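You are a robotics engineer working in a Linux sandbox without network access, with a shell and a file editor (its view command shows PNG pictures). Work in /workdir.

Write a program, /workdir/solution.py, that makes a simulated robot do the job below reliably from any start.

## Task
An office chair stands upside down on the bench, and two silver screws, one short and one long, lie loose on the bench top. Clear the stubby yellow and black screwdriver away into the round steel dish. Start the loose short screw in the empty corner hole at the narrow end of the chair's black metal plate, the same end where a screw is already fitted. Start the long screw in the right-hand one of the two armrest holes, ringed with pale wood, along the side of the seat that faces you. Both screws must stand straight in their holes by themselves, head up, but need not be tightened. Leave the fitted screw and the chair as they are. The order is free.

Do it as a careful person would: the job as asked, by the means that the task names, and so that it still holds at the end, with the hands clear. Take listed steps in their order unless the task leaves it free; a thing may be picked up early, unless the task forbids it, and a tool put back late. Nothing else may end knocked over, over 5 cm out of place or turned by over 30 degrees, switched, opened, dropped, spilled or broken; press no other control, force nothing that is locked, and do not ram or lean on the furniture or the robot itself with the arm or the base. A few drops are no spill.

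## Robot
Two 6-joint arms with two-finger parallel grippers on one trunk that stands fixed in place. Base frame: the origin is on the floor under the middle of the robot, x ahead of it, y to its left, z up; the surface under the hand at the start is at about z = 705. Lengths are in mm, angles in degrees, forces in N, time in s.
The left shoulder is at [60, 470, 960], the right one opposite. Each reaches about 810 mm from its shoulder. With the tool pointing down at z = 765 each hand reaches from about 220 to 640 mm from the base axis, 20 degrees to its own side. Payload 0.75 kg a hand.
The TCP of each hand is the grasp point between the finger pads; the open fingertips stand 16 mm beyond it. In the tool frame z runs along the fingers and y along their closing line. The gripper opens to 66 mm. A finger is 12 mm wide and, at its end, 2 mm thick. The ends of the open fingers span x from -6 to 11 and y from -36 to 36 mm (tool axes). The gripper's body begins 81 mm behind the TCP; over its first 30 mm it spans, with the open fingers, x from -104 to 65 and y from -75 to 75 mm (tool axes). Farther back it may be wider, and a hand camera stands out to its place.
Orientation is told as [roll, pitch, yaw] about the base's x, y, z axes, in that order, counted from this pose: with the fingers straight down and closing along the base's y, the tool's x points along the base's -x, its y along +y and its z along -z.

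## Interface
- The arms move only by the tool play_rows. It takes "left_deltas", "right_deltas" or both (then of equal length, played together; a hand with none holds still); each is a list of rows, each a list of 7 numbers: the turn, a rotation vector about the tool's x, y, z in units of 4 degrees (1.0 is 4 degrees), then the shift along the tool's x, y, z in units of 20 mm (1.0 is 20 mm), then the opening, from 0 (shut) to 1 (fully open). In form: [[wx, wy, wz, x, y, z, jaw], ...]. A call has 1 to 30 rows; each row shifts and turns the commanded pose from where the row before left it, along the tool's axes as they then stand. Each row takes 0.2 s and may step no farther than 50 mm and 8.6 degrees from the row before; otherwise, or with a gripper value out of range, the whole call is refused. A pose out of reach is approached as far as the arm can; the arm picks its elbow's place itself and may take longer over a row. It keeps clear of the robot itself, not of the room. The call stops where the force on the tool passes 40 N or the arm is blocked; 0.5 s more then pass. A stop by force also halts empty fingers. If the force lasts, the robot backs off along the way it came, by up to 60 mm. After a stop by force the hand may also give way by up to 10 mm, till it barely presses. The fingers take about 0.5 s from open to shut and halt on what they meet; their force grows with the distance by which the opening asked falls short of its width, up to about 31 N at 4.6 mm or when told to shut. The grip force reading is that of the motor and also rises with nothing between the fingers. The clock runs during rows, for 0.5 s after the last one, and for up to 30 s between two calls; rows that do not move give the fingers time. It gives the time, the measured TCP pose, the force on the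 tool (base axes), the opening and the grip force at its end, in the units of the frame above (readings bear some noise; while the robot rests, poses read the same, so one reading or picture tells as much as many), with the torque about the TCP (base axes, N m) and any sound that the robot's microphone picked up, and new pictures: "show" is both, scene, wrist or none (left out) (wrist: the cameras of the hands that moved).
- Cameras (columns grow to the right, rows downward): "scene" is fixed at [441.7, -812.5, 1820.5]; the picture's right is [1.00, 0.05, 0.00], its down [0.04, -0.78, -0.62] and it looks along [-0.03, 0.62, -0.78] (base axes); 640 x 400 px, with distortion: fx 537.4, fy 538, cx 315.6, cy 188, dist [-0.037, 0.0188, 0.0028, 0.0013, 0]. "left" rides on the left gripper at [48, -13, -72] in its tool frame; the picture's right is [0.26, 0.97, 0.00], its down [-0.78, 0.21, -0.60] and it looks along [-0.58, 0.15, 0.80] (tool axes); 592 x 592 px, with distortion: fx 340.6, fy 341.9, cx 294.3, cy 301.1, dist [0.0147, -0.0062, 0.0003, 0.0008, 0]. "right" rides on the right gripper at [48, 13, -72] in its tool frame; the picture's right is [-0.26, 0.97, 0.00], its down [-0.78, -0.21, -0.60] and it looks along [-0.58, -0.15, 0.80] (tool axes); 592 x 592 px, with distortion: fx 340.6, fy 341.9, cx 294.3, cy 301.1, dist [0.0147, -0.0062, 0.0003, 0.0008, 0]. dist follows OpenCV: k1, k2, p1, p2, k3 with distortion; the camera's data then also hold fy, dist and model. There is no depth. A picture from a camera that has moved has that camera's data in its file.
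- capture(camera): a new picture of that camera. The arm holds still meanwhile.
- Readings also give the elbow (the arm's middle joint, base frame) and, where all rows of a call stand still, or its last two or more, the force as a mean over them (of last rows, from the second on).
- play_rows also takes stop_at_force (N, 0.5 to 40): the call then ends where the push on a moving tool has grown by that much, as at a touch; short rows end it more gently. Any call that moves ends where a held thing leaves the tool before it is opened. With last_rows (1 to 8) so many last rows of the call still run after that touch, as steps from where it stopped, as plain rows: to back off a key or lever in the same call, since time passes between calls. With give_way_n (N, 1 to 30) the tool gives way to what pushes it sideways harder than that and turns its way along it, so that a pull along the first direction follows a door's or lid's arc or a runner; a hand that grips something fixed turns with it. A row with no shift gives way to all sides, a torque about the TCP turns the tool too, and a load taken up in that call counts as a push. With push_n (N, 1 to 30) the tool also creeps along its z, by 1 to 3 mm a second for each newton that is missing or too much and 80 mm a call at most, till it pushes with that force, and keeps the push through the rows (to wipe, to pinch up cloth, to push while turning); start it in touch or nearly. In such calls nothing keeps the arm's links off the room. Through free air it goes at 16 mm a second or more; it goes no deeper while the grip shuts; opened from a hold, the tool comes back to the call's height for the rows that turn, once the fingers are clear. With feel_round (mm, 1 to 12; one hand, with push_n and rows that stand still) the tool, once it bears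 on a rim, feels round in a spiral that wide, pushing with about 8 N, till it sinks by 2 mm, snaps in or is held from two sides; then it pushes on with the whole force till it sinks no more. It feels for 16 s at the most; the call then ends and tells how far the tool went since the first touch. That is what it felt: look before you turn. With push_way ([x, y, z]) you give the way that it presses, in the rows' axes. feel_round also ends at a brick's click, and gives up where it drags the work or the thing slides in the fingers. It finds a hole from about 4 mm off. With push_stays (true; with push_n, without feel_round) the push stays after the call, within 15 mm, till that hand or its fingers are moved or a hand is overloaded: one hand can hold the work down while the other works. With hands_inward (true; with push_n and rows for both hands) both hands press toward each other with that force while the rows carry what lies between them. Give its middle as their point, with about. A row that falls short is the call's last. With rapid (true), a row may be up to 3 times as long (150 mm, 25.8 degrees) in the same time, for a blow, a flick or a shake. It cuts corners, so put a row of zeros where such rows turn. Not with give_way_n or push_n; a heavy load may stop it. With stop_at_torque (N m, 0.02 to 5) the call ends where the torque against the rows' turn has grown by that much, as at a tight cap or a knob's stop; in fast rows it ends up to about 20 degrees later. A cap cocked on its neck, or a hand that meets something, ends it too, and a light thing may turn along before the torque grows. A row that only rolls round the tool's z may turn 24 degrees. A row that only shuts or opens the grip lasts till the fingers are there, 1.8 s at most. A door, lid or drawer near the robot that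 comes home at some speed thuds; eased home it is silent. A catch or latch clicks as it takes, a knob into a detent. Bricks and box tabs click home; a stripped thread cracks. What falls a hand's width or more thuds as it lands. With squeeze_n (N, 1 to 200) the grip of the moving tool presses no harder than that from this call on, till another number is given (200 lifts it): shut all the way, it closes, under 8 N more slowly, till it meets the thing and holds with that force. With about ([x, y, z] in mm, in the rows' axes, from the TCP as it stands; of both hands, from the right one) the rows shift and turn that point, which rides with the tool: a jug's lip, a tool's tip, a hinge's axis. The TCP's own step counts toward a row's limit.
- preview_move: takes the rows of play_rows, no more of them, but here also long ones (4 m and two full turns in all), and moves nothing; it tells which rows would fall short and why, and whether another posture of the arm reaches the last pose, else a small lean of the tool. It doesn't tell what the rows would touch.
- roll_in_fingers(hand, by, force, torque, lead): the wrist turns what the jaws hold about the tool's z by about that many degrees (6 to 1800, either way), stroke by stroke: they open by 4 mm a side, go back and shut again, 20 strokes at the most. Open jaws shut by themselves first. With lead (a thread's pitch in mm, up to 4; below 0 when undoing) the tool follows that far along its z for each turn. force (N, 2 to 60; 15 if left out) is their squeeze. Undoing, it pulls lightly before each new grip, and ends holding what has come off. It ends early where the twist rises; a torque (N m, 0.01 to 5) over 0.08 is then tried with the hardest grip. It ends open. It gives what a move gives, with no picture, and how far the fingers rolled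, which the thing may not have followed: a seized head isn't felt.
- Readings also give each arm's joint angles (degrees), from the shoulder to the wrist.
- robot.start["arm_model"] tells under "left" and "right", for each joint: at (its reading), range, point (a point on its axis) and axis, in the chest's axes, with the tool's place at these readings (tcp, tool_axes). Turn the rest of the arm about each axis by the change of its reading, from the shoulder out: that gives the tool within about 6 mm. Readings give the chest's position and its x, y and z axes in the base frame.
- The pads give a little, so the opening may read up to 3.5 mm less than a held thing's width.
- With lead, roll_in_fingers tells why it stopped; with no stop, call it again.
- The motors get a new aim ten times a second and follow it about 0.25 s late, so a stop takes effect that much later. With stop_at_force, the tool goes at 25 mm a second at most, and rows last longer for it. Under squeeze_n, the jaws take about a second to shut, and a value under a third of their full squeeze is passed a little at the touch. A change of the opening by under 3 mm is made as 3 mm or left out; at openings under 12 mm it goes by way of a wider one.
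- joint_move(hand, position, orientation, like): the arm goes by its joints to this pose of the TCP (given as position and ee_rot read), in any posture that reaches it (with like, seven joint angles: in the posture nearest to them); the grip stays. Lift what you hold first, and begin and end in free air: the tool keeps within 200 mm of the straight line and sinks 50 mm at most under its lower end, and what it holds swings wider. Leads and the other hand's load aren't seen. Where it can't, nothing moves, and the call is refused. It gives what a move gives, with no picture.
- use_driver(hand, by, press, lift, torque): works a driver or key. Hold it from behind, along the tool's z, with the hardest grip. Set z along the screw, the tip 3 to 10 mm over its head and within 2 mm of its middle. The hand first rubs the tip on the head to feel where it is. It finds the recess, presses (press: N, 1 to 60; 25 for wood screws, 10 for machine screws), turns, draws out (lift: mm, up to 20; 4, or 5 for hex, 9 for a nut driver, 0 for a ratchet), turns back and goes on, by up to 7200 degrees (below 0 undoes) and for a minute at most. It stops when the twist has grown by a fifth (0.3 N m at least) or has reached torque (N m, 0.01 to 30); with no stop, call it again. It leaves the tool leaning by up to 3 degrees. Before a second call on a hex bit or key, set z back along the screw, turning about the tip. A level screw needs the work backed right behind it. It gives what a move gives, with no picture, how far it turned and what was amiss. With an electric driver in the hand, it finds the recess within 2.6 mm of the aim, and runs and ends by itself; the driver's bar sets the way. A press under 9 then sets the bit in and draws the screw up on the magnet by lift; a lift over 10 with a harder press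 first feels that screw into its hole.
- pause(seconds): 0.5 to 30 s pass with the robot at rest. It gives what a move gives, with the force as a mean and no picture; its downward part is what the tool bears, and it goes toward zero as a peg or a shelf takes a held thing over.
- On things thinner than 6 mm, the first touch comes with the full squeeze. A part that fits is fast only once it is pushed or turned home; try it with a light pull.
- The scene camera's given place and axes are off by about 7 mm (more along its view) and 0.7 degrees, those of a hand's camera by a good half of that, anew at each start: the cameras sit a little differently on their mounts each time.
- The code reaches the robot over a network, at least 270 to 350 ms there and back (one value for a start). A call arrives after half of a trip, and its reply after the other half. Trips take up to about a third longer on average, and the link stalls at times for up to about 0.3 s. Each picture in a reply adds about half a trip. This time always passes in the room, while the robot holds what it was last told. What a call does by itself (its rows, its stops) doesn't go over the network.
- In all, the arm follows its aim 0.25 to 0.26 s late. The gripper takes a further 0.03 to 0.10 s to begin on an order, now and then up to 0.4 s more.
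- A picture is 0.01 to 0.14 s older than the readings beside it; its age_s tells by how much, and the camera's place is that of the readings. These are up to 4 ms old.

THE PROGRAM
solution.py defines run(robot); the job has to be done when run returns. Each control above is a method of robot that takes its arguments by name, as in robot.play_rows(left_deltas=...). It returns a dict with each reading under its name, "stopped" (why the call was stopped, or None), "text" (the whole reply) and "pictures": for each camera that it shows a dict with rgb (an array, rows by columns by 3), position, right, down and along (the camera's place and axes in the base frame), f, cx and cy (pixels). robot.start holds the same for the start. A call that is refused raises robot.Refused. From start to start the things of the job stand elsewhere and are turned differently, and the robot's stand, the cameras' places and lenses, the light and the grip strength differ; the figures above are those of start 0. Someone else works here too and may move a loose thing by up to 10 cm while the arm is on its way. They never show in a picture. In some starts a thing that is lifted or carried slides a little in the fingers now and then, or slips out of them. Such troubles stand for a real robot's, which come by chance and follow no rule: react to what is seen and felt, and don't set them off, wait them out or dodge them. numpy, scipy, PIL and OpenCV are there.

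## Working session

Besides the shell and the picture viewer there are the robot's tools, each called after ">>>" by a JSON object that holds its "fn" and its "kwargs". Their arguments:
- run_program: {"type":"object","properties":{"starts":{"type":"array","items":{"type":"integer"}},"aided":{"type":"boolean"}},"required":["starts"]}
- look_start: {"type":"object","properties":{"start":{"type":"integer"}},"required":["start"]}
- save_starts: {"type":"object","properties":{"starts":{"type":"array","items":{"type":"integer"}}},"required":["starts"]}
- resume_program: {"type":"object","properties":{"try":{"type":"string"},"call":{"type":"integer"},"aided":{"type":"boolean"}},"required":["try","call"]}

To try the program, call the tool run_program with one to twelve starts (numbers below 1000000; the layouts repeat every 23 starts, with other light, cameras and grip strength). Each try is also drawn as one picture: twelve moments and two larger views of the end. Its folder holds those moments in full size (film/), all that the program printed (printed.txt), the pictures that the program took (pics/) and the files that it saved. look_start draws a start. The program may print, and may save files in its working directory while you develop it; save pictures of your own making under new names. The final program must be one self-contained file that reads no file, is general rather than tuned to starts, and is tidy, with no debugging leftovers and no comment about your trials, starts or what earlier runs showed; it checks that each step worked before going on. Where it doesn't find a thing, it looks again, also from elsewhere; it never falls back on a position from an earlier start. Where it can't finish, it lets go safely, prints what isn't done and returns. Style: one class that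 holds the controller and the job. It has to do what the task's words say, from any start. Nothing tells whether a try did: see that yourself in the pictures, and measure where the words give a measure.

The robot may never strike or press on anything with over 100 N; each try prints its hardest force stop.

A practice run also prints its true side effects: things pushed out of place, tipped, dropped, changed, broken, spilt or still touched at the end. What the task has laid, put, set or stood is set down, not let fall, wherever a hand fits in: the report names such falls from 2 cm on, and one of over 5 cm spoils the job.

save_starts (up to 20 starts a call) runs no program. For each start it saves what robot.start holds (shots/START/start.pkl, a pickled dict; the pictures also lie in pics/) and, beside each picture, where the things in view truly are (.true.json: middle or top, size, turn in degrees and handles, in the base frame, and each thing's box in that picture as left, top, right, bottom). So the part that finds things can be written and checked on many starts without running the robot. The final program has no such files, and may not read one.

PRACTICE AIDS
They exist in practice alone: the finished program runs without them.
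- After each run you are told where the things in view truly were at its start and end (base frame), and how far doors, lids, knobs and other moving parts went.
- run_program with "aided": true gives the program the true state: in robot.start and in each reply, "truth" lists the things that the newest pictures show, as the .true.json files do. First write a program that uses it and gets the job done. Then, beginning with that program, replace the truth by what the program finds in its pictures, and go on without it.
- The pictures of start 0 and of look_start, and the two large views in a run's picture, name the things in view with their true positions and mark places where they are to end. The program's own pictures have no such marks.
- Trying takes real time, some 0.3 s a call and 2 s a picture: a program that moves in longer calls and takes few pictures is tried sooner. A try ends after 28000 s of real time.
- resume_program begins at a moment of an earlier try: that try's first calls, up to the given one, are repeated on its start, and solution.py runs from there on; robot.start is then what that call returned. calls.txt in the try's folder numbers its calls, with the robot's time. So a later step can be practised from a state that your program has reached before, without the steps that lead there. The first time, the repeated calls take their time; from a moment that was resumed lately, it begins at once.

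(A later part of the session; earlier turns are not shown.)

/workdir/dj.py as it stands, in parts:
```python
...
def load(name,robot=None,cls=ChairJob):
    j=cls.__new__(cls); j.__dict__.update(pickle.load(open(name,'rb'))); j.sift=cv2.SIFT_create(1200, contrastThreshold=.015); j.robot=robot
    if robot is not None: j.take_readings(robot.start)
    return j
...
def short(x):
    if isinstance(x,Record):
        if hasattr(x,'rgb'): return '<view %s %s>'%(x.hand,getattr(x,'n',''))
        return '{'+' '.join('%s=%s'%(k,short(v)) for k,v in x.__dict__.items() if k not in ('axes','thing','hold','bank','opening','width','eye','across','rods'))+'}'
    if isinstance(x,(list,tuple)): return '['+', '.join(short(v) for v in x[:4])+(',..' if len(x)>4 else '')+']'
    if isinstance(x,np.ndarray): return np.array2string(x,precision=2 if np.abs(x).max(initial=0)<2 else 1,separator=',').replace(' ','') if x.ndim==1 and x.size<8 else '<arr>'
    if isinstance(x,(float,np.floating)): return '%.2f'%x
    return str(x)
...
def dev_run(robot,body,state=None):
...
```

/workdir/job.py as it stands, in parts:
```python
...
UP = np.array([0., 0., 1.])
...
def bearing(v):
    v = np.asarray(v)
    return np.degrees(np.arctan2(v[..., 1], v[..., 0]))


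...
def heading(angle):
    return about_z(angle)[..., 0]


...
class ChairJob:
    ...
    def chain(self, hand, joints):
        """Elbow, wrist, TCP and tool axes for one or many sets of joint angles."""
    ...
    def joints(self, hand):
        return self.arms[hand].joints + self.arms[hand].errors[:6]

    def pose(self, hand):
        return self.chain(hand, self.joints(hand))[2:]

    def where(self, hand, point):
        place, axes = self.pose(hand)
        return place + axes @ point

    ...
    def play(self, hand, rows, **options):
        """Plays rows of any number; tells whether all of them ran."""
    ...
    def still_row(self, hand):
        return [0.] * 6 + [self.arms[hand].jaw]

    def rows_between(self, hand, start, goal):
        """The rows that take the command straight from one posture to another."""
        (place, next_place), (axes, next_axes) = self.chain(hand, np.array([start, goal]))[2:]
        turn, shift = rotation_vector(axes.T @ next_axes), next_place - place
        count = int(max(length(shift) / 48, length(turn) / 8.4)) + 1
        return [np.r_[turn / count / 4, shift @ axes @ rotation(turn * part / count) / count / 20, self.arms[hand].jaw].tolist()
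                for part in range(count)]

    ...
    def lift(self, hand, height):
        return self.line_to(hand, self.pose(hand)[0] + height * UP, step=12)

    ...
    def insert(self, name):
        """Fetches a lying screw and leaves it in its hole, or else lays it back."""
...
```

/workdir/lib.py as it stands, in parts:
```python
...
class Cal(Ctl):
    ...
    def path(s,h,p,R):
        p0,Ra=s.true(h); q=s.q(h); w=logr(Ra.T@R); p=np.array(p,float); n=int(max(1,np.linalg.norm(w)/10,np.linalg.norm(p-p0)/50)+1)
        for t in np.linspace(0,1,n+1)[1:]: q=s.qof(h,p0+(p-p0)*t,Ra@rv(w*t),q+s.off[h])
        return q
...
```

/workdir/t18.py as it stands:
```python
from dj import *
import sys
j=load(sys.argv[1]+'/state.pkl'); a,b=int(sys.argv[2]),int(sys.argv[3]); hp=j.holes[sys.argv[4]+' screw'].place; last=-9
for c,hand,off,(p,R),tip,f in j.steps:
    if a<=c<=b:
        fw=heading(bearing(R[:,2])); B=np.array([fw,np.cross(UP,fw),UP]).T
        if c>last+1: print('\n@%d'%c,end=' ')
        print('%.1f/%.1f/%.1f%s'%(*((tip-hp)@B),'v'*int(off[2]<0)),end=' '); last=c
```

```bash
cd /workdir && cat > t24.py <<'EOF'
from dj import *
import sys
j=load(sys.argv[1]+'/state.pkl'); name=sys.argv[2]+' screw'
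for n in range(int(sys.argv[3]),int(sys.argv[4])+1):
    v=j.all[n]; p,R=j.chain(v.hand,v.joints+j.arms[v.hand].errors[:6])[2:]
    t=[t for t in v.truth if t['name']==name and t['centre'][2]>790]
    if t: t=t[0]; print(n,short(p),'c-tcp',short(np.array(t['centre'])-p),'in tool',short((np.array(t['centre'])-p)@R),'tilt',t['tilt'],'yaw',t['yaw'],'w',v.width)
EOF
python3 t24.py runs/035_start3 short 30 56; python3 t18.py runs/035_start3 137 345 short
```

```text
30 [631.4,96.9,843.3] c-tcp [5.6,-10.9,-14.3] in tool [2.1,-1.4,18.7] tilt 4 yaw 114.0 w 11.8
31 [631.2,96.6,829.1] c-tcp [5.8,-11.6,-14.1] in tool [2.,-1.,19.] tilt 3 yaw 114.0 w 11.8
32 [635.2,91.9,833.] c-tcp [5.8,-11.9,-14.] in tool [1.8,-0.8,19.1] tilt 3 yaw 114.0 w 11.8
33 [635.1,91.8,834.2] c-tcp [5.9,-12.8,-14.2] in tool [1.5,-1.6,20.] tilt 8 yaw 112.0 w 11.8
34 [637.5,92.7,832.1] c-tcp [6.5,-12.7,-14.1] in tool [1.1,-1.,20.] tilt 10 yaw 111.0 w 11.8
35 [633.3,92.7,827.3] c-tcp [6.7,-13.7,-13.3] in tool [-0.4,-1.6,20.2] tilt 16 yaw 109.0 w 11.5
36 [634.3,92.7,827.5] c-tcp [6.7,-13.7,-13.5] in tool [-0.3,-2.2,20.2] tilt 19 yaw 106.0 w 11.8
37 [636.8,96.3,826.1] c-tcp [5.2,-15.3,-10.1] in tool [-3.3,-4.6,18.2] tilt 33 yaw 103.0 w 10.8
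38 [635.3,92.1,824.9] c-tcp [7.7,-16.1,-8.9] in tool [-6.4,-4.3,18.4] tilt 42 yaw 93.0 w 10.5
39 [635.3,91.2,826.4] c-tcp [8.7,-15.2,-8.4] in tool [-7.1,-4.1,17.6] tilt 46 yaw 84.0 w 10.5
40 [634.8,90.9,823.7] c-tcp [9.2,-14.9,-7.7] in tool [-8.3,-3.6,16.8] tilt 44 yaw 81.0 w 10.5
41 [632.5,91.3,825.6] c-tcp [9.5,-14.3,-8.6] in tool [-7.4,-3.7,17.3] tilt 44 yaw 80.0 w 10.5
42 [632.3,91.1,823.2] c-tcp [9.7,-14.1,-8.2] in tool [-7.9,-3.4,16.9] tilt 44 yaw 80.0 w 10.8
43 [632.3,89.8,824.3] c-tcp [8.7,-15.8,-8.3] in tool [-7.2,-3.9,18.1] tilt 47 yaw 84.0 w 10.8
44 [636.9,94.1,826.2] c-tcp [7.1,-17.1,-7.2] in tool [-7.5,-4.9,17.7] tilt 50 yaw 90.0 w 10.8
45 [635.6,92.5,826.] c-tcp [7.4,-17.5,-7.] in tool [-7.8,-4.7,18.] tilt 50 yaw 89.0 w 10.8
46 [633.7,90.6,826.6] c-tcp [7.3,-17.6,-6.6] in tool [-8.3,-4.8,17.7] tilt 53 yaw 86.0 w 10.5
53 [621.3,87.6,842.8] c-tcp [8.7,-6.6,-13.8] in tool [3.5,-5.,16.5] tilt 1 yaw 155.0 w 11.8
54 [626.3,87.,836.] c-tcp [8.7,-6.,-14.] in tool [3.9,-4.7,16.4] tilt 2 yaw 155.0 w 11.8
55 [634.,85.1,838.4] c-tcp [9.,-7.1,-14.4] in tool [4.5,-4.7,17.2] tilt 4 yaw 155.0 w 11.8
56 [632.,86.2,836.2] c-tcp [9.,-7.2,-14.2] in tool [4.,-5.3,17.] tilt 2 yaw 155.0 w 11.8

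@139 -6.1/0.2/10.1v -5.1/-0.6/10.1v -5.0/-0.7/8.4v -4.4/-0.9/8.7v -4.9/-0.7/8.0v -6.1/-1.2/5.1v -6.0/-1.0/5.1v -5.9/-1.1/2.8v -5.9/-0.9/1.2v -5.4/-1.0/1.2v -5.4/-0.4/1.2v -5.4/-0.2/0.9v -4.9/0.1/0.6v 
@157 -2.1/0.3/8.8v -3.2/-0.5/5.3v -1.1/-2.2/6.3 -3.1/-1.4/3.8 -2.4/-1.5/4.4 -0.7/-0.8/5.0 -0.6/0.1/5.0v -2.0/-0.5/2.5 -2.2/-0.5/2.2 -2.0/-0.6/1.8 -1.9/-0.8/1.7v -2.2/-0.8/1.4v -0.3/-2.1/2.7 -1.7/-1.7/1.0 -2.0/-1.6/0.6 -1.9/-1.5/0.6 -0.9/-0.3/0.2 -2.7/0.2/-1.7v -1.6/-0.4/-0.5v -1.7/-0.5/-1.0v -2.0/-0.2/-2.6v -2.0/-0.1/-2.6v -1.8/-0.1/-2.6v -1.0/-0.4/-2.5v -0.6/-0.5/-2.5v 
@187 -1.3/-1.1/8.7v -1.8/-1.8/5.8v -0.6/0.2/6.5 -0.6/0.2/6.2v -1.3/-0.8/4.2v -1.6/-1.0/3.6v -2.3/-1.5/1.2 -2.9/-1.3/0.6 -1.1/-1.8/1.8 0.0/0.1/2.5 0.7/0.0/2.9 -1.0/-0.3/1.2 -1.2/-0.3/0.8v -0.9/-0.5/0.9v -0.7/-0.6/0.5v -2.5/-0.9/-2.5v -2.5/-0.8/-2.7v -0.9/-1.0/-2.0v -0.7/-1.1/-2.0v -0.7/-0.7/-2.3v -1.1/-0.3/-2.5v -1.0/-0.2/-2.5v 
@214 -3.6/-1.8/3.6v -3.9/-1.8/2.7 -2.3/-3.1/4.3 -1.5/-1.7/5.1 -1.5/-1.6/4.6 -1.5/1.2/4.0 -1.3/1.2/3.9 -2.2/-1.9/2.7 -1.9/-2.2/3.1 -1.6/-0.7/3.2 -0.7/-0.1/3.5v -0.4/0.0/3.2 -1.9/0.3/1.2 -2.6/-0.3/0.7 -2.6/-0.4/0.4 -1.7/-2.0/0.7 -1.8/-2.2/0.4v -1.6/-2.3/0.1v -3.4/-1.8/-1.7v -2.0/-2.8/-0.3v -2.0/-2.8/-0.5v -1.6/-3.0/-0.4v -1.4/-3.0/-0.9v -1.2/-2.8/-1.3v -1.3/-2.8/-1.8v -1.9/-2.0/-2.3v -1.9/-1.8/-2.3v -1.7/-1.9/-2.3v -1.6/-1.7/-2.2v 
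@248 -0.9/2.0/10.4v -1.9/-0.5/9.3 -1.6/-0.5/9.4v -1.4/-0.6/9.4v -1.0/-0.1/9.7v -2.9/-0.1/4.8v -2.8/-1.2/5.0 -2.8/-1.2/5.0 -1.3/-1.2/6.3 -1.6/-1.1/5.7v -1.4/-1.1/5.7v -1.5/0.9/5.2v -1.6/0.7/4.7 -2.3/-1.0/3.9 -2.4/-1.1/3.6v -2.4/-1.2/3.4 -0.6/-2.3/4.8 -1.2/-1.2/4.1 -2.7/-0.1/2.2v -2.4/-0.4/2.3 -2.4/-0.4/2.0 -0.9/-1.6/3.5 -1.0/-1.5/2.7 -1.6/-0.9/1.8 -1.5/-1.0/1.8v -1.7/-0.8/1.7v -1.7/-0.9/1.6v -1.6/-0.9/1.7v -1.5/-0.8/1.8v -0.7/-0.7/1.9v -0.7/-0.7/1.9 -1.5/0.1/1.3 -1.7/0.2/1.3 -2.2/0.1/1.2 -2.2/0.1/1.1 -2.3/-0.0/1.1 -1.9/-1.8/0.6 -2.1/-1.7/0.5 -2.1/-1.7/0.4 -2.0/-1.6/0.4v -2.0/-1.6/0.3v -1.9/-1.7/0.4v -1.8/-1.6/0.4v 
@296 -0.9/1.1/10.3v -0.7/0.3/8.4v -1.2/-0.2/7.8v -1.6/-0.3/6.4v -1.7/-0.5/5.0v -1.7/-0.7/4.1v -1.0/-0.6/4.6v -1.0/-0.6/4.3v -2.0/1.0/2.9v -1.2/0.5/3.6 -1.2/0.3/2.9 -1.2/0.2/2.8 -2.7/-2.3/1.4 -1.4/-1.8/2.2 -1.0/-1.5/2.4 -1.0/-1.5/2.4 -0.9/-1.5/2.2 -1.0/-1.5/2.3 -0.0/-0.1/2.9 -1.2/1.4/2.0 -2.3/0.9/2.1 -2.2/0.7/2.0 -2.2/0.7/2.0 -0.4/-0.9/3.1 -0.1/-1.1/3.2 -1.8/-0.6/1.3 -1.9/-0.7/1.3v -1.3/-1.0/1.7 -1.3/-1.3/1.6v -1.3/-1.2/1.5 -1.1/-0.8/1.4 -0.9/-0.5/1.4v -0.3/-0.4/1.4v -2.3/1.5/-0.6 -2.8/1.8/-1.4v -3.0/1.9/-1.6v -3.1/2.1/-1.8v -3.2/2.4/-2.0v -3.6/2.4/-2.4v -3.8/2.6/-2.8v -3.4/2.8/-2.8v -3.3/2.8/-2.8v -3.0/2.8/-2.8v 
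@344 -1.9/-0.3/6.7 -1.9/-0.5/6.5v 
```

```bash
cd /workdir && cat > solution.py <<'EOF'
import sys; sys.path.insert(0,'/workdir')
from dj import *
def body(j):
    h='left'; arm=j.arms[h]; arm.jaw=0.; arm.lead=np.array([0,-1.5,.3,0,0,0]); tip=np.array([15.2,0,26.7])
    j.lift(h,15)
    q0=arm.joints.copy(); p0=j.where(h,tip); cmd=q0+arm.lead; c0=cmd.copy()
    np.set_printoptions(precision=2,floatmode='fixed',sign=' ')
    def go(d,rows=1,still=0):
        nonlocal cmd
        R=[]
        for k in range(rows): R+=j.rows_between(h,cmd,cmd+np.array(d)/rows); cmd=cmd+np.array(d)/rows
        j.play(h,R+[j.still_row(h)]*still); print(arm.joints-q0,j.where(h,tip)-p0,flush=True)
    print(q0,arm.lead)
    print('still'); [j.play(h,[j.still_row(h)]) or 1 for k in range(2)]; print(arm.joints-q0)
    print('tiny'); [go([0,0,0,0,0,1e-3]) for k in range(12)]
    print('tiny 10 rows'); [go([0,0,0,0,0,1e-2],10) for k in range(6)]
    print('tiny +still'); [go([0,0,0,0,0,1e-3],1,6) for k in range(8)]
    print('J5 .2'); [go([0,0,0,0,-.2,0]) for k in range(6)]
    print('J5 -.2'); [go([0,0,0,0,.2,0]) for k in range(6)]
def run(robot): dev_run(robot,body,state='/workdir/runs/035_start3/at_c905.pkl')
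EOF
```

```text
(no output)
```

>>> {"fn": "resume_program", "kwargs": {"try": "035_start3", "call": 155, "aided": true}}

```text
start 3: the program ran to its end; ended at 402 s after 41 calls; force stops 0; side effects: screw short is still touched; picture: runs/038_start3/film.png
truly, at the start (base frame, mm): stubby screwdriver middle [515.0, -56.0, 801.0], turned -17.0 degrees; screw dish middle [274.0, -54.0, 718.0], turned -87.0 degrees; short screw middle [364.0, 169.0, 710.0], turned 0.0 degrees; near left plate hole top [641.0, 80.0, 780.0], turned -102.0 degrees; long screw middle [335.0, 86.0, 710.0], turned -90.0 degrees; near right armrest hole top [510.0, -65.0, 780.0], turned -102.0 degrees; castor middle [399.0, -2.0, 1167.0], turned -102.0 degrees; castor middle [645.0, 251.0, 1167.0], turned -102.0 degrees; castor socket middle [567.0, -296.0, 1135.0], turned to 0.0 degrees (shut 0.0, open 360.0); gas lift middle [700.0, -27.0, 1061.0], slid to -0.0 (shut -100.0, open 0.0); five-star base middle [700.0, -27.0, 1120.0], turned to -0.0 degrees (shut 0.0, open 360.0); red screwdriver middle [694.0, 143.0, 800.0], turned 174.0 degrees; tilt housing middle [700.0, -34.0, 840.0], turned to -0.0 degrees (shut 0.0, open 12.0)
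truly, at the end (base frame, mm): stubby screwdriver middle [280.0, -56.0, 726.0], turned -45.0 degrees; screw dish middle [274.0, -54.0, 718.0], turned -87.0 degrees; short screw middle [644.0, 76.0, 838.0], turned 113.0 degrees; near left plate hole top [641.0, 80.0, 780.0], turned -102.0 degrees; long screw middle [335.0, 86.0, 710.0], turned -90.0 degrees; near right armrest hole top [510.0, -65.0, 780.0], turned -102.0 degrees; tilt housing middle [700.0, -34.0, 840.0], turned to -0.0 degrees (shut 0.0, open 12.0); red screwdriver middle [694.0, 143.0, 800.0], turned 174.0 degrees; short screw middle [759.0, 80.0, 779.0], turned -82.0 degrees; tilt mechanism middle [700.0, -21.0, 803.0], turned -90.0 degrees; chair seat middle [718.0, -13.0, 745.0], turned -102.0 degrees; height lever middle [797.0, -2.0, 845.0], turned to -0.0 degrees (shut 0.0, open 12.0); tension knob middle [700.0, -101.0, 852.0], turned to 360.0 degrees (shut 0.0, open 1440.0); gas lift middle [700.0, -27.0, 1061.0], slid to -0.0 (shut -100.0, open 0.0); five-star base middle [700.0, -27.0, 1120.0], turned to -0.0 degrees (shut 0.0, open 360.0); castor middle [645.0, 251.0, 1167.0], turned -102.0 degrees
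truly, parts that move: castor socket turns from 0 (shut) to 360 (open) degrees: 0 at the start, 0 to 0 on the way, 0 at the end; gas lift slides from -100 (shut) to 0 (open) mm: -0 at the start, -0 to -0 on the way, -0 at the end; five-star base turns from 0 (shut) to 360 (open) degrees: -0 at the start, -0 to -0 on the way, -0 at the end; tilt housing turns from 0 (shut) to 12 (open) degrees: -0 at the start, -0 to -0 on the way, -0 at the end; tension knob turns from 0 (shut) to 1440 (open) degrees: 360 at the start, 360 to 360 on the way, 360 at the end; height lever turns from 0 (shut) to 12 (open) degrees: -0 at the start, -0 to -0 on the way, -0 at the end
56 s
```

```bash
cd /workdir && cat runs/038_start3/log.txt
```

```text
[ 27.45  55.52  56.08  45.26  33.26 -57.00] [-0.04 -2.10 -0.50 -0.10  0.20  0.10]
still
[ 0.03 -0.01 -0.16  0.06 -0.02 -0.05]
tiny
[ 0.04 -0.01 -0.26 -0.06  0.04  0.10] [ 0.70 -0.95  1.92]
[ 0.02 -0.12 -0.14  0.13 -0.02 -0.09] [ 0.74 -0.89  2.64]
[ 0.02 -0.09 -0.30  0.05  0.15 -0.04] [ 0.83 -1.10  3.14]
[ 0.04 -0.10 -0.29  0.08 -0.00 -0.06] [ 1.20 -1.30  3.44]
[ 0.05 -0.12 -0.36 -0.01  0.06  0.05] [ 1.30 -1.40  3.94]
[ 0.04 -0.21 -0.26  0.07  0.12 -0.08] [ 0.89 -1.42  4.35]
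[ 0.04 -0.24 -0.22  0.22  0.06 -0.23] [ 1.03 -1.56  4.77]
[ 0.04 -0.19 -0.41  0.08  0.15 -0.06] [ 1.33 -1.75  5.16]
[ 0.08 -0.26 -0.36 -0.06  0.06  0.10] [ 1.36 -1.82  5.54]
[ 0.06 -0.28 -0.34  0.16  0.09 -0.18] [ 1.39 -1.97  5.98]
[ 0.07 -0.31 -0.37  0.09  0.12 -0.09] [ 1.39 -2.07  6.37]
[ 0.07 -0.31 -0.44  0.01  0.17  0.01] [ 1.49 -2.17  6.77]
tiny 10 rows
[ 0.07 -0.39 -0.45  0.04  0.16 -0.06] [ 1.75 -2.28  7.78]
[ 0.09 -0.40 -0.57 -0.12  0.24  0.14] [ 1.85 -2.58  8.47]
[ 0.09 -0.45 -0.54  0.01  0.20  0.02] [ 1.99 -2.72  9.09]
[ 0.12 -0.48 -0.61 -0.15  0.23  0.15] [ 2.01 -3.00  9.67]
[ 0.09 -0.56 -0.50  0.04  0.18 -0.05] [ 2.14 -2.84 10.30]
[ 0.10 -0.60 -0.54 -0.03  0.22  0.05] [ 2.14 -2.94 10.80]
tiny +still
[ 0.09 -0.52 -0.74 -0.09  0.39  0.07] [ 2.33 -3.15 11.00]
[ 0.10 -0.60 -0.60  0.01  0.20 -0.03] [ 2.50 -3.15 11.41]
[ 0.13 -0.70 -0.50 -0.01  0.19  0.00] [ 2.20 -3.26 11.90]
[ 0.13 -0.73 -0.51 -0.05  0.21  0.04] [ 2.20 -3.26 12.20]
[ 0.11 -0.68 -0.64 -0.13  0.28  0.14] [ 2.50 -3.25 12.40]
[ 0.12 -0.70 -0.67 -0.19  0.31  0.21] [ 2.50 -3.35 12.70]
[ 0.11 -0.75 -0.57  0.03  0.22 -0.01] [ 2.54 -3.39 12.92]
[ 0.07 -0.81 -0.53  0.11  0.33 -0.16] [ 2.42 -3.11 13.34]
J5 .2
[ 0.12 -0.85 -0.51 -0.26  0.21  0.26] [ 2.53 -2.92 13.28]
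[ 0.09 -0.83 -0.63 -0.29  0.37  0.24] [ 2.61 -2.93 13.69]
[ 0.09 -0.83 -0.64  0.07 -0.06  0.04] [ 4.14 -3.33 14.84]
[ 0.08 -0.85 -0.58  0.27 -0.13 -0.16] [ 4.28 -3.37 15.06]
[ 0.08 -0.82 -0.70 -0.03 -0.42 -0.01] [ 5.77 -2.86 15.41]
[ 0.11 -0.85 -0.67 -0.45 -0.56  0.31] [ 6.12 -2.33 15.25]
J5 -.2
[ 0.05 -0.81 -0.72 -0.19 -0.50 -0.02] [ 6.44 -2.18 15.39]
[ 0.08 -0.86 -0.64 -0.28 -0.62  0.07] [ 6.47 -2.15 15.47]
[ 0.10 -0.88 -0.66 -0.34 -0.28  0.35] [ 5.16 -2.60 15.27]
[ 0.10 -0.87 -0.73 -0.42 -0.24  0.45] [ 5.26 -2.70 15.57]
[ 0.11 -0.86 -0.80 -0.48 -0.20  0.52] [ 5.36 -2.79 15.77]
[ 0.08 -0.90 -0.88 -0.23  0.58  0.30] [ 3.05 -3.74 16.23]
```

```bash
cd /workdir && cat > solution.py <<'EOF'
import sys; sys.path.insert(0,'/workdir')
from dj import *
def body(j):
    h='left'; arm=j.arms[h]; arm.jaw=0.; arm.lead=np.array([0,-1.5,.3,0,0,0]); tip=np.array([15.2,0,26.7])
    j.lift(h,25)
    q0=arm.joints.copy(); p0=j.where(h,tip); cmd=q0+arm.lead; c0=cmd.copy()
    np.set_printoptions(precision=2,floatmode='fixed',sign=' ')
    def go(d,roll=2.5,still=0):
        nonlocal cmd
        a=cmd+np.array(d); b=a+[0,0,0,0,0,roll]
        R=j.rows_between(h,cmd,b)+j.rows_between(h,b,a); cmd=a
        j.play(h,R+[j.still_row(h)]*still); print(np.round(cmd-c0,2),arm.joints-q0,j.where(h,tip)-p0,flush=True)
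    go([0,1.2,.4,0,0,0]); go([0,0,0,0,0,0]); go([0,0,0,0,0,0])
    print('J5'); [go([0,0,0,0,-.1,0]) for k in range(9)]; [go([0,0,0,0,.1,0]) for k in range(9)]
    print('J1'); [go([.04,0,0,0,0,0]) for k in range(8)]; [go([-.04,0,0,0,0,0]) for k in range(8)]
    print('J3'); [go([0,0,.12,0,0,0]) for k in range(8)]; [go([0,0,-.12,0,0,0]) for k in range(10)]
    print('J2'); [go([0,.15,0,0,0,0]) for k in range(14)]
def run(robot): dev_run(robot,body,state='/workdir/runs/035_start3/at_c905.pkl')
EOF
```

```text
(no output)
```

>>> {"fn": "resume_program", "kwargs": {"try": "035_start3", "call": 155}}

```text
start 3: the program ran to its end; ended at 428 s after 70 calls; force stops 0; side effects: screw short is still touched; picture: runs/039_start3/film.png
truly, at the start (base frame, mm): stubby screwdriver middle [515.0, -56.0, 801.0], turned -17.0 degrees; screw dish middle [274.0, -54.0, 718.0], turned -87.0 degrees; short screw middle [364.0, 169.0, 710.0], turned 0.0 degrees; near left plate hole top [641.0, 80.0, 780.0], turned -102.0 degrees; long screw middle [335.0, 86.0, 710.0], turned -90.0 degrees; near right armrest hole top [510.0, -65.0, 780.0], turned -102.0 degrees; castor middle [399.0, -2.0, 1167.0], turned -102.0 degrees; castor middle [645.0, 251.0, 1167.0], turned -102.0 degrees; castor socket middle [567.0, -296.0, 1135.0], turned to 0.0 degrees (shut 0.0, open 360.0); gas lift middle [700.0, -27.0, 1061.0], slid to -0.0 (shut -100.0, open 0.0); five-star base middle [700.0, -27.0, 1120.0], turned to -0.0 degrees (shut 0.0, open 360.0); red screwdriver middle [694.0, 143.0, 800.0], turned 174.0 degrees; tilt housing middle [700.0, -34.0, 840.0], turned to -0.0 degrees (shut 0.0, open 12.0)
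truly, at the end (base frame, mm): stubby screwdriver middle [280.0, -56.0, 726.0], turned -45.0 degrees; screw dish middle [274.0, -54.0, 718.0], turned -87.0 degrees; short screw middle [639.0, 79.0, 818.0], turned 113.0 degrees; near left plate hole top [641.0, 80.0, 780.0], turned -102.0 degrees; long screw middle [335.0, 86.0, 710.0], turned -90.0 degrees; near right armrest hole top [510.0, -65.0, 780.0], turned -102.0 degrees; red screwdriver middle [694.0, 143.0, 800.0], turned 174.0 degrees; short screw middle [759.0, 80.0, 779.0], turned -82.0 degrees; tilt housing middle [700.0, -34.0, 840.0], turned to -0.0 degrees (shut 0.0, open 12.0); tilt mechanism middle [700.0, -21.0, 803.0], turned -90.0 degrees; chair seat middle [718.0, -13.0, 745.0], turned -102.0 degrees; height lever middle [797.0, -2.0, 845.0], turned to -0.0 degrees (shut 0.0, open 12.0); tension knob middle [700.0, -101.0, 852.0], turned to 360.0 degrees (shut 0.0, open 1440.0); gas lift middle [700.0, -27.0, 1061.0], slid to -0.0 (shut -100.0, open 0.0); five-star base middle [700.0, -27.0, 1120.0], turned to -0.0 degrees (shut 0.0, open 360.0); castor middle [645.0, 251.0, 1167.0], turned -102.0 degrees
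truly, parts that move: castor socket turns from 0 (shut) to 360 (open) degrees: 0 at the start, 0 to 0 on the way, 0 at the end; gas lift slides from -100 (shut) to 0 (open) mm: -0 at the start, -0 to -0 on the way, -0 at the end; five-star base turns from 0 (shut) to 360 (open) degrees: -0 at the start, -0 to -0 on the way, -0 at the end; tilt housing turns from 0 (shut) to 12 (open) degrees: -0 at the start, -0 to -0 on the way, -0 at the end; height lever turns from 0 (shut) to 12 (open) degrees: -0 at the start, -0 to -0 on the way, -0 at the end; tension knob turns from 0 (shut) to 1440 (open) degrees: 360 at the start, 360 to 360 on the way, 360 at the end
90 s
```

```bash
cd /workdir && cat runs/039_start3/log.txt | sed 's/ 0\.00/ 0/g' | tr -s ' '
```

```text
[ 0 1.20 0.40 0 0 0] [ 0.04 0 -0.16 -0.19 0.52 0.68] [-1.62 -0.78 0.21]
[ 0 1.20 0.40 0 0 0] [ 0.06 0.01 -0.77 -0.72 0.74 1.01] [ 0.06 -1.53 3.48]
[ 0 1.20 0.40 0 0 0] [ 0.06 0 -0.76 -0.62 0.70 0.65] [ 0.25 -1.61 3.69]
J5
[ 0 1.20 0.40 0 -0.10 0] [ 0.05 0.02 -0.85 -1.07 0.79 1.06] [ 0.40 -0.90 3.33]
[ 0 1.20 0.40 0 -0.20 0] [ 0.06 -0.02 -0.78 -0.77 0.42 1.05] [ 1.45 -1.20 4.27]
[ 0 1.20 0.40 0 -0.30 0] [ 0.10 -0.11 -0.77 -0.39 0.37 0.48] [ 1.49 -2.30 5.82]
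[ 0 1.20 0.40 0 -0.40 0] [ 0.06 -0.06 -0.88 -1.10 0.29 1.77] [ 2.36 -0.89 5.13]
[ 0 1.20 0.40 0 -0.50 0] [ 0.11 -0.03 -0.96 -0.72 0.05 1.07] [ 3.22 -1.94 6.18]
[ 0 1.20 0.40 0 -0.60 0] [ 0.10 -0.02 -1.03 -1.09 0.13 1.75] [ 3.20 -1.50 5.94]
[ 0 1.20 0.40 0 -0.70 0] [ 0.09 -0.03 -0.99 -0.77 0.04 1.24] [ 3.51 -1.75 6.38]
[ 0 1.20 0.40 0 -0.80 0] [ 0.08 -0.09 -0.86 -0.31 -0.02 0.60] [ 3.29 -2.24 6.83]
[ 0 1.20 0.40 0 -0.90 0] [ 0.10 -0.07 -0.91 -0.53 -0.15 0.88] [ 3.84 -2.09 6.90]
[ 0 1.20 0.40 0 -0.80 0] [ 0.08 -0.02 -0.87 -0.94 -0.14 1.40] [ 3.72 -0.97 5.34]
[ 0 1.20 0.40 0 -0.70 0] [ 0.11 -0.14 -0.66 -0.28 -0.23 0.54] [ 3.13 -2.11 6.32]
[ 0 1.20 0.40 0 -0.60 0] [ 0.11 -0.10 -0.70 -0.46 -0.19 0.64] [ 3.11 -1.85 5.79]
[ 0 1.20 0.40 0 -0.50 0] [ 0.11 -0.12 -0.61 -0.63 -0.14 1.04] [ 2.57 -1.42 5.07]
[ 0 1.20 0.40 0 -0.40 0] [ 0.15 -0.02 -0.80 -1.05 0.21 1.34] [ 1.72 -1.53 4.22]
[ 0 1.20 0.40 0 -0.30 0] [ 0.09 -0.13 -0.62 -0.14 0.19 0.35] [ 1.62 -2.25 5.65]
[ 0 1.20 0.40 0 -0.20 0] [ 0.06 -0.13 -0.64 -0.77 0.38 0.96] [ 1.27 -0.98 4.56]
[ 0 1.20 0.40 0 -0.10 0] [ 0.07 -0.14 -0.65 -0.55 0.37 0.98] [ 1.15 -1.59 5.10]
[ 0 1.20 0.40 0 0 0] [ 0.08 -0.12 -0.64 -0.11 0.37 0.46] [ 1.01 -2.39 5.46]
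J1
[ 0.04 1.20 0.40 0 0 0] [ 0.10 -0.11 -0.68 -0.43 0.61 1.05] [ 0.10 -2.26 4.83]
[ 0.08 1.20 0.40 0 0 0] [ 0.09 -0.09 -0.77 -0.51 0.70 0.94] [ 0.23 -2.23 5.02]
[ 0.12 1.20 0.40 0 0 0] [ 0.08 -0.17 -0.72 -0.64 0.80 1.13] [-0.14 -2.01 5.31]
[ 0.16 1.20 0.40 0 0 0] [ 0.09 -0.04 -1.02 -0.52 0.89 0.76] [ 0.48 -2.84 6.04]
[ 0.20 1.20 0.40 0 0 0] [ 0.19 -0.06 -0.94 -0.72 0.61 0.96] [ 0.56 -3.17 5.69]
[ 0.24 1.20 0.40 0 0 0] [ 0.24 -0.14 -0.84 -0.73 0.57 0.99] [ 0.16 -3.47 5.99]
[ 0.28 1.20 0.40 0 0 0] [ 0.26 -0.18 -0.79 -0.40 0.69 0.52] [-0.53 -4.25 6.44]
[ 0.32 1.20 0.40 0 0 0] [ 0.24 -0.15 -0.82 -0.48 0.58 0.78] [-0.03 -3.94 6.33]
[ 0.28 1.20 0.40 0 0 0] [ 0.28 -0.09 -0.97 -0.38 0.47 0.60] [ 0.60 -4.67 6.94]
[ 0.24 1.20 0.40 0 0 0] [ 0.28 -0.08 -0.95 -0.70 0.50 0.94] [ 0.43 -4.08 6.20]
[ 0.20 1.20 0.40 0 0 0] [ 0.31 -0.10 -0.94 -1.18 0.46 1.45] [ 0.50 -3.46 5.73]
[ 0.16 1.20 0.40 0 0 0] [ 0.30 -0.14 -0.84 -0.52 0.43 0.57] [ 0.30 -4.29 6.41]
[ 0.12 1.20 0.40 0 0 0] [ 0.29 -0.08 -0.98 -0.67 0.58 0.86] [ 0.22 -4.29 6.30]
[ 0.08 1.20 0.40 0 0 0] [ 0.28 -0.12 -0.86 -0.90 0.72 1.45] [-0.70 -3.78 5.48]
[ 0.04 1.20 0.40 0 0 0] [ 0.28 -0.09 -0.86 -0.86 0.54 1.32] [-0.10 -3.66 5.37]
[ 0 1.20 0.40 0 0 0] [ 0.27 -0.17 -0.68 -0.79 0.44 1.36] [-0.21 -3.38 5.37]
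J3
[ 0 1.20 0.52 0 0 0] [ 0.19 -0.11 -0.88 -1.15 0.70 1.67] [ 0.10 -2.40 5.14]
[ 0 1.20 0.64 0 0 0] [ 0.21 -0.16 -0.75 -0.81 0.54 1.15] [ 0.11 -2.84 5.47]
[ 0 1.20 0.76 0 0 0] [ 0.19 -0.15 -0.73 -0.74 0.58 0.94] [ 0.02 -2.74 5.28]
[ 0 1.20 0.88 0 0 0] [ 0.20 -0.13 -0.81 -0.99 0.66 1.11] [-0.00 -2.57 5.15]
[ 0 1.20 1.00 0 0 0] [ 0.14 -0.05 -0.83 -0.43 0.81 0.79] [-0.40 -3.05 4.94]
[ 0 1.20 1.12 0 0 0] [ 0.16 -0.14 -0.58 -0.81 0.66 1.61] [-0.85 -2.08 3.88]
[ 0 1.20 1.24 0 0 0] [ 0.19 -0.10 -0.63 -1.11 0.85 1.58] [-1.49 -1.96 3.13]
[ 0 1.20 1.36 0 0 0] [ 0.17 -0.11 -0.54 -1.11 0.85 1.82] [-1.78 -1.68 2.63]
[ 0 1.20 1.24 0 0 0] [ 0.19 -0.13 -0.40 -0.57 0.66 0.96] [-1.72 -2.35 2.89]
[ 0 1.20 1.12 0 0 0] [ 0.17 -0.07 -0.54 -0.76 0.83 1.02] [-1.76 -2.20 2.67]
[ 0 1.20 1.00 0 0 0] [ 0.15 -0.08 -0.54 -0.83 0.81 0.93] [-1.52 -1.86 2.65]
[ 0 1.20 0.88 0 0 0] [ 0.13 -0.08 -0.50 -0.18 0.75 0.46] [-1.37 -2.65 3.45]
[ 0 1.20 0.76 0 0 0] [ 0.15 -0.21 -0.28 -0.89 0.76 1.62] [-2.21 -1.31 2.35]
[ 0 1.20 0.64 0 0 0] [ 0.13 -0.14 -0.62 -0.69 0.92 1.04] [-1.34 -2.16 3.99]
[ 0 1.20 0.52 0 0 0] [ 0.13 -0.17 -0.63 -1.09 0.84 1.41] [-0.92 -1.55 4.04]
[ 0 1.20 0.40 0 0 0] [ 0.12 -0.13 -0.75 -1.00 0.66 1.47] [ 0.19 -1.70 4.75]
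[ 0 1.20 0.28 0 0 0] [ 0.15 -0.18 -0.66 -0.90 0.50 1.44] [ 0.35 -1.93 5.06]
[ 0 1.20 0.16 0 0 0] [ 0.14 -0.15 -0.95 -1.06 0.80 1.47] [ 0.44 -2.32 6.16]
J2
[ 0 1.35 0.16 0 0 0] [ 0.14 -0.16 -1.12 -1.23 0.75 1.80] [ 1.40 -2.33 7.35]
[ 0 1.50 0.16 0 0 0] [ 0.13 -0.11 -1.11 -0.72 0.46 0.91] [ 2.36 -2.89 7.81]
[ 0 1.65 0.16 0 0 0] [ 0.13 -0.10 -1.13 -0.79 0.56 1.11] [ 2.08 -2.79 7.50]
[ 0 1.80 0.16 0 0 0] [ 0.10 -0.14 -1.00 -0.66 0.61 1.43] [ 1.53 -2.58 7.22]
[ 0 1.95 0.16 0 0 0] [ 0.07 -0.13 -0.99 -0.58 0.74 0.87] [ 1.26 -2.43 6.93]
[ 0 2.10 0.16 0 0 0] [ 0.11 -0.10 -0.98 -0.84 0.61 1.23] [ 1.36 -2.27 6.29]
[ 0 2.25 0.16 0 0 0] [ 0.13 -0.05 -1.12 -1.07 0.69 1.68] [ 1.39 -2.35 6.27]
[ 0 2.40 0.16 0 0 0] [ 0.12 0.12 -0.95 -0.32 0.50 0.57] [ 1.08 -2.83 4.34]
[ 0 2.55 0.16 0 0 0] [ 0.09 0.45 -1.17 -0.51 0.65 0.90] [ 0.80 -2.48 1.41]
[ 0 2.70 0.16 0 0 0] [ 0.14 0.44 -1.11 -0.60 0.69 0.86] [ 0.17 -2.63 0.89]
[ 0 2.85 0.16 0 0 0] [ 0.12 0.76 -1.21 -0.75 0.70 1.19] [-0.10 -2.06 -2.44]
[ 0 3.00 0.16 0 0 0] [ 0.09 0.91 -1.34 -0.37 0.90 0.50] [-0.39 -2.63 -2.99]
[ 0 3.15 0.16 0 0 0] [ 0.08 0.96 -1.38 -0.17 0.86 0.38] [-0.17 -2.89 -2.96]
[ 0 3.30 0.16 0 0 0] [ 0.12 1.13 -1.20 -0.97 0.77 1.49] [-1.26 -1.24 -7.29]
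```

```bash
cd /workdir && cat > solution.py <<'EOF'
import sys; sys.path.insert(0,'/workdir')
from dj import *
def body(j):
    h='left'; arm=j.arms[h]; arm.jaw=0.; arm.lead=np.array([0,-1.5,.3,0,0,0]); tip=np.array([15.2,0,26.7])
    j.lift(h,25)
    q0=arm.joints.copy(); p0=j.where(h,tip); cmd=q0+arm.lead; c0=cmd.copy(); fw=heading(bearing(j.pose(h)[1][:,2])); B=np.array([fw,np.cross(UP,fw),UP])
    def go(d,dither=-.6,still=0):
        nonlocal cmd
        a=cmd+np.array(d); b=a+[0,dither,0,0,0,0]
        R=j.rows_between(h,cmd,b)+j.rows_between(h,b,a); cmd=a
        j.play(h,R+[j.still_row(h)]*still); print('%.1f/%.1f/%.1f'%tuple(B@(j.where(h,tip)-p0)),end='  ',flush=True)
    go([0,1.5,.4,0,0,0])
    for d in -.3,-.6,-1.0:
        print('\nnull',d); [go([0,0,0,0,0,0],d) for k in range(8)]
    print('\nJ5'); [go([0,0,0,0,-.1,0]) for k in range(9)]; print(); [go([0,0,0,0,.1,0]) for k in range(9)]
    print('\nJ4'); [go([0,0,0,-.2,0,.2]) for k in range(8)]; print(); [go([0,0,0,.2,0,-.2]) for k in range(8)]
    print('\nJ1'); [go([.04,0,0,0,0,0]) for k in range(8)]; print(); [go([-.04,0,0,0,0,0]) for k in range(10)]
    print('\nJ3'); [go([0,0,.12,0,0,0]) for k in range(8)]; print(); [go([0,0,-.12,0,0,0]) for k in range(10)]
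    print('\nJ2'); [go([0,.1,0,0,0,0]) for k in range(18)]
def run(robot): dev_run(robot,body,state='/workdir/runs/035_start3/at_c905.pkl')
EOF
```

```text
(no output)
```

>>> {"fn": "resume_program", "kwargs": {"try": "035_start3", "call": 155}}

```text
start 3: the program ran to its end; ended at 485 s after 114 calls; force stops 0; side effects: screw short is still touched; screw short does not stay where it was left; picture: runs/040_start3/film.png
truly, at the start (base frame, mm): stubby screwdriver middle [515.0, -56.0, 801.0], turned -17.0 degrees; screw dish middle [274.0, -54.0, 718.0], turned -87.0 degrees; short screw middle [364.0, 169.0, 710.0], turned 0.0 degrees; near left plate hole top [641.0, 80.0, 780.0], turned -102.0 degrees; long screw middle [335.0, 86.0, 710.0], turned -90.0 degrees; near right armrest hole top [510.0, -65.0, 780.0], turned -102.0 degrees; castor middle [399.0, -2.0, 1167.0], turned -102.0 degrees; castor middle [645.0, 251.0, 1167.0], turned -102.0 degrees; castor socket middle [567.0, -296.0, 1135.0], turned to 0.0 degrees (shut 0.0, open 360.0); gas lift middle [700.0, -27.0, 1061.0], slid to -0.0 (shut -100.0, open 0.0); five-star base middle [700.0, -27.0, 1120.0], turned to -0.0 degrees (shut 0.0, open 360.0); red screwdriver middle [694.0, 143.0, 800.0], turned 174.0 degrees; tilt housing middle [700.0, -34.0, 840.0], turned to -0.0 degrees (shut 0.0, open 12.0)
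truly, at the end (base frame, mm): stubby screwdriver middle [280.0, -56.0, 726.0], turned -45.0 degrees; screw dish middle [274.0, -54.0, 718.0], turned -87.0 degrees; short screw middle [637.0, 80.0, 819.0], turned 112.0 degrees; near left plate hole top [641.0, 80.0, 780.0], turned -102.0 degrees; long screw middle [335.0, 86.0, 710.0], turned -90.0 degrees; near right armrest hole top [510.0, -65.0, 780.0], turned -102.0 degrees; red screwdriver middle [694.0, 143.0, 800.0], turned 174.0 degrees; short screw middle [759.0, 80.0, 779.0], turned -82.0 degrees; tilt housing middle [700.0, -34.0, 840.0], turned to -0.0 degrees (shut 0.0, open 12.0); tilt mechanism middle [700.0, -21.0, 803.0], turned -90.0 degrees; chair seat middle [718.0, -13.0, 745.0], turned -102.0 degrees; height lever middle [797.0, -2.0, 845.0], turned to -0.0 degrees (shut 0.0, open 12.0); tension knob middle [700.0, -101.0, 852.0], turned to 360.0 degrees (shut 0.0, open 1440.0); gas lift middle [700.0, -27.0, 1061.0], slid to -0.0 (shut -100.0, open 0.0); five-star base middle [700.0, -27.0, 1120.0], turned to -0.0 degrees (shut 0.0, open 360.0); castor middle [645.0, 251.0, 1167.0], turned -102.0 degrees
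truly, parts that move: castor socket turns from 0 (shut) to 360 (open) degrees: 0 at the start, 0 to 0 on the way, 0 at the end; gas lift slides from -100 (shut) to 0 (open) mm: -0 at the start, -0 to -0 on the way, -0 at the end; five-star base turns from 0 (shut) to 360 (open) degrees: -0 at the start, -0 to -0 on the way, -0 at the end; tilt housing turns from 0 (shut) to 12 (open) degrees: -0 at the start, -0 to -0 on the way, -0 at the end; height lever turns from 0 (shut) to 12 (open) degrees: -0 at the start, -0 to -0 on the way, -0 at the end; tension knob turns from 0 (shut) to 1440 (open) degrees: 360 at the start, 360 to 360 on the way, 360 at the end
150 s
```

```bash
cd /workdir && cat runs/040_start3/log.txt
```

```text
0.3/-0.4/0.5  
null -0.3
0.4/-0.4/0.7  0.5/-0.3/0.9  0.5/-0.1/1.3  1.8/0.4/3.3  2.1/0.4/4.4  2.0/0.4/4.3  2.2/0.2/4.3  2.2/0.0/4.4  
null -0.6
2.2/0.5/4.3  2.4/0.2/4.5  2.2/0.0/4.3  2.4/-0.7/4.5  1.9/-0.5/3.8  2.3/-1.1/3.8  1.5/-1.1/3.0  1.5/-2.3/2.1  
null -1.0
0.4/-1.9/1.1  0.4/-1.9/1.5  -0.1/-1.6/1.4  0.9/-1.9/2.3  1.2/-1.2/3.0  1.0/-1.2/3.1  0.7/-0.8/2.8  1.4/-0.8/2.5  
J5
0.9/-0.3/2.0  1.3/-0.8/2.5  1.0/0.3/2.4  1.8/1.3/3.5  1.1/1.5/2.8  2.4/0.5/3.9  2.0/1.4/3.4  2.1/2.1/3.9  3.0/1.6/4.2  
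2.2/2.1/3.5  1.8/1.3/3.3  2.1/0.7/3.7  1.3/0.8/2.7  1.8/0.2/4.1  2.1/0.7/4.4  1.9/0.6/4.1  1.2/0.4/3.6  1.3/-0.9/3.7  
J4
1.6/-0.8/3.9  1.4/-1.6/3.8  0.7/-1.2/3.2  0.2/0.5/2.1  -0.2/0.3/1.5  -0.0/-0.4/1.6  -2.0/-0.7/-0.0  -0.9/1.5/1.7  
-0.8/1.1/1.9  0.2/0.9/2.7  0.3/0.9/2.8  0.4/0.2/3.0  1.0/-0.3/3.6  2.1/-0.7/4.1  1.7/-0.9/3.7  0.8/-0.5/2.7  
J1
2.2/-1.3/4.1  1.1/-2.3/1.9  2.4/-2.4/2.9  2.5/-3.4/3.0  2.9/-3.3/3.2  2.6/-3.6/2.9  2.6/-3.8/2.8  3.4/-4.6/3.4  
3.4/-4.8/3.3  2.3/-5.4/2.5  3.5/-6.2/3.5  3.2/-4.8/2.4  3.1/-4.7/2.3  2.9/-5.0/2.1  2.1/-3.9/2.4  1.6/-3.2/1.7  0.4/-3.8/1.0  1.1/-3.1/1.8  
J3
0.6/-2.8/1.4  0.3/-2.9/0.6  -0.6/-3.6/-0.7  -0.7/-3.6/-0.9  -2.0/-3.9/-1.7  -2.2/-3.7/-1.9  -2.0/-3.7/-1.6  -1.9/-3.9/-1.6  
-2.2/-3.0/-2.1  -2.2/-3.2/-2.0  -1.7/-4.1/-1.5  -1.7/-4.0/-1.4  -1.0/-2.8/-1.0  -1.7/-2.3/-1.6  -2.0/-2.4/-1.8  -1.1/-2.2/0.1  1.5/-1.4/5.0  1.2/-0.8/4.9  
J2
1.4/-1.2/5.2  1.2/-0.5/5.6  1.9/-0.7/5.9  2.0/-0.5/5.4  1.5/-0.6/5.1  1.2/-0.4/4.6  1.5/-0.8/4.6  1.1/-1.5/3.9  0.4/-2.0/1.6  -0.7/-1.8/0.5  -0.6/-1.9/0.5  -0.5/-1.9/0.4  0.0/-2.2/0.1  -0.3/-2.1/-0.8  -0.9/-2.2/-2.1  -0.7/-2.7/-3.2  -0.9/-2.7/-3.7  -0.8/-2.7/-4.6  
```

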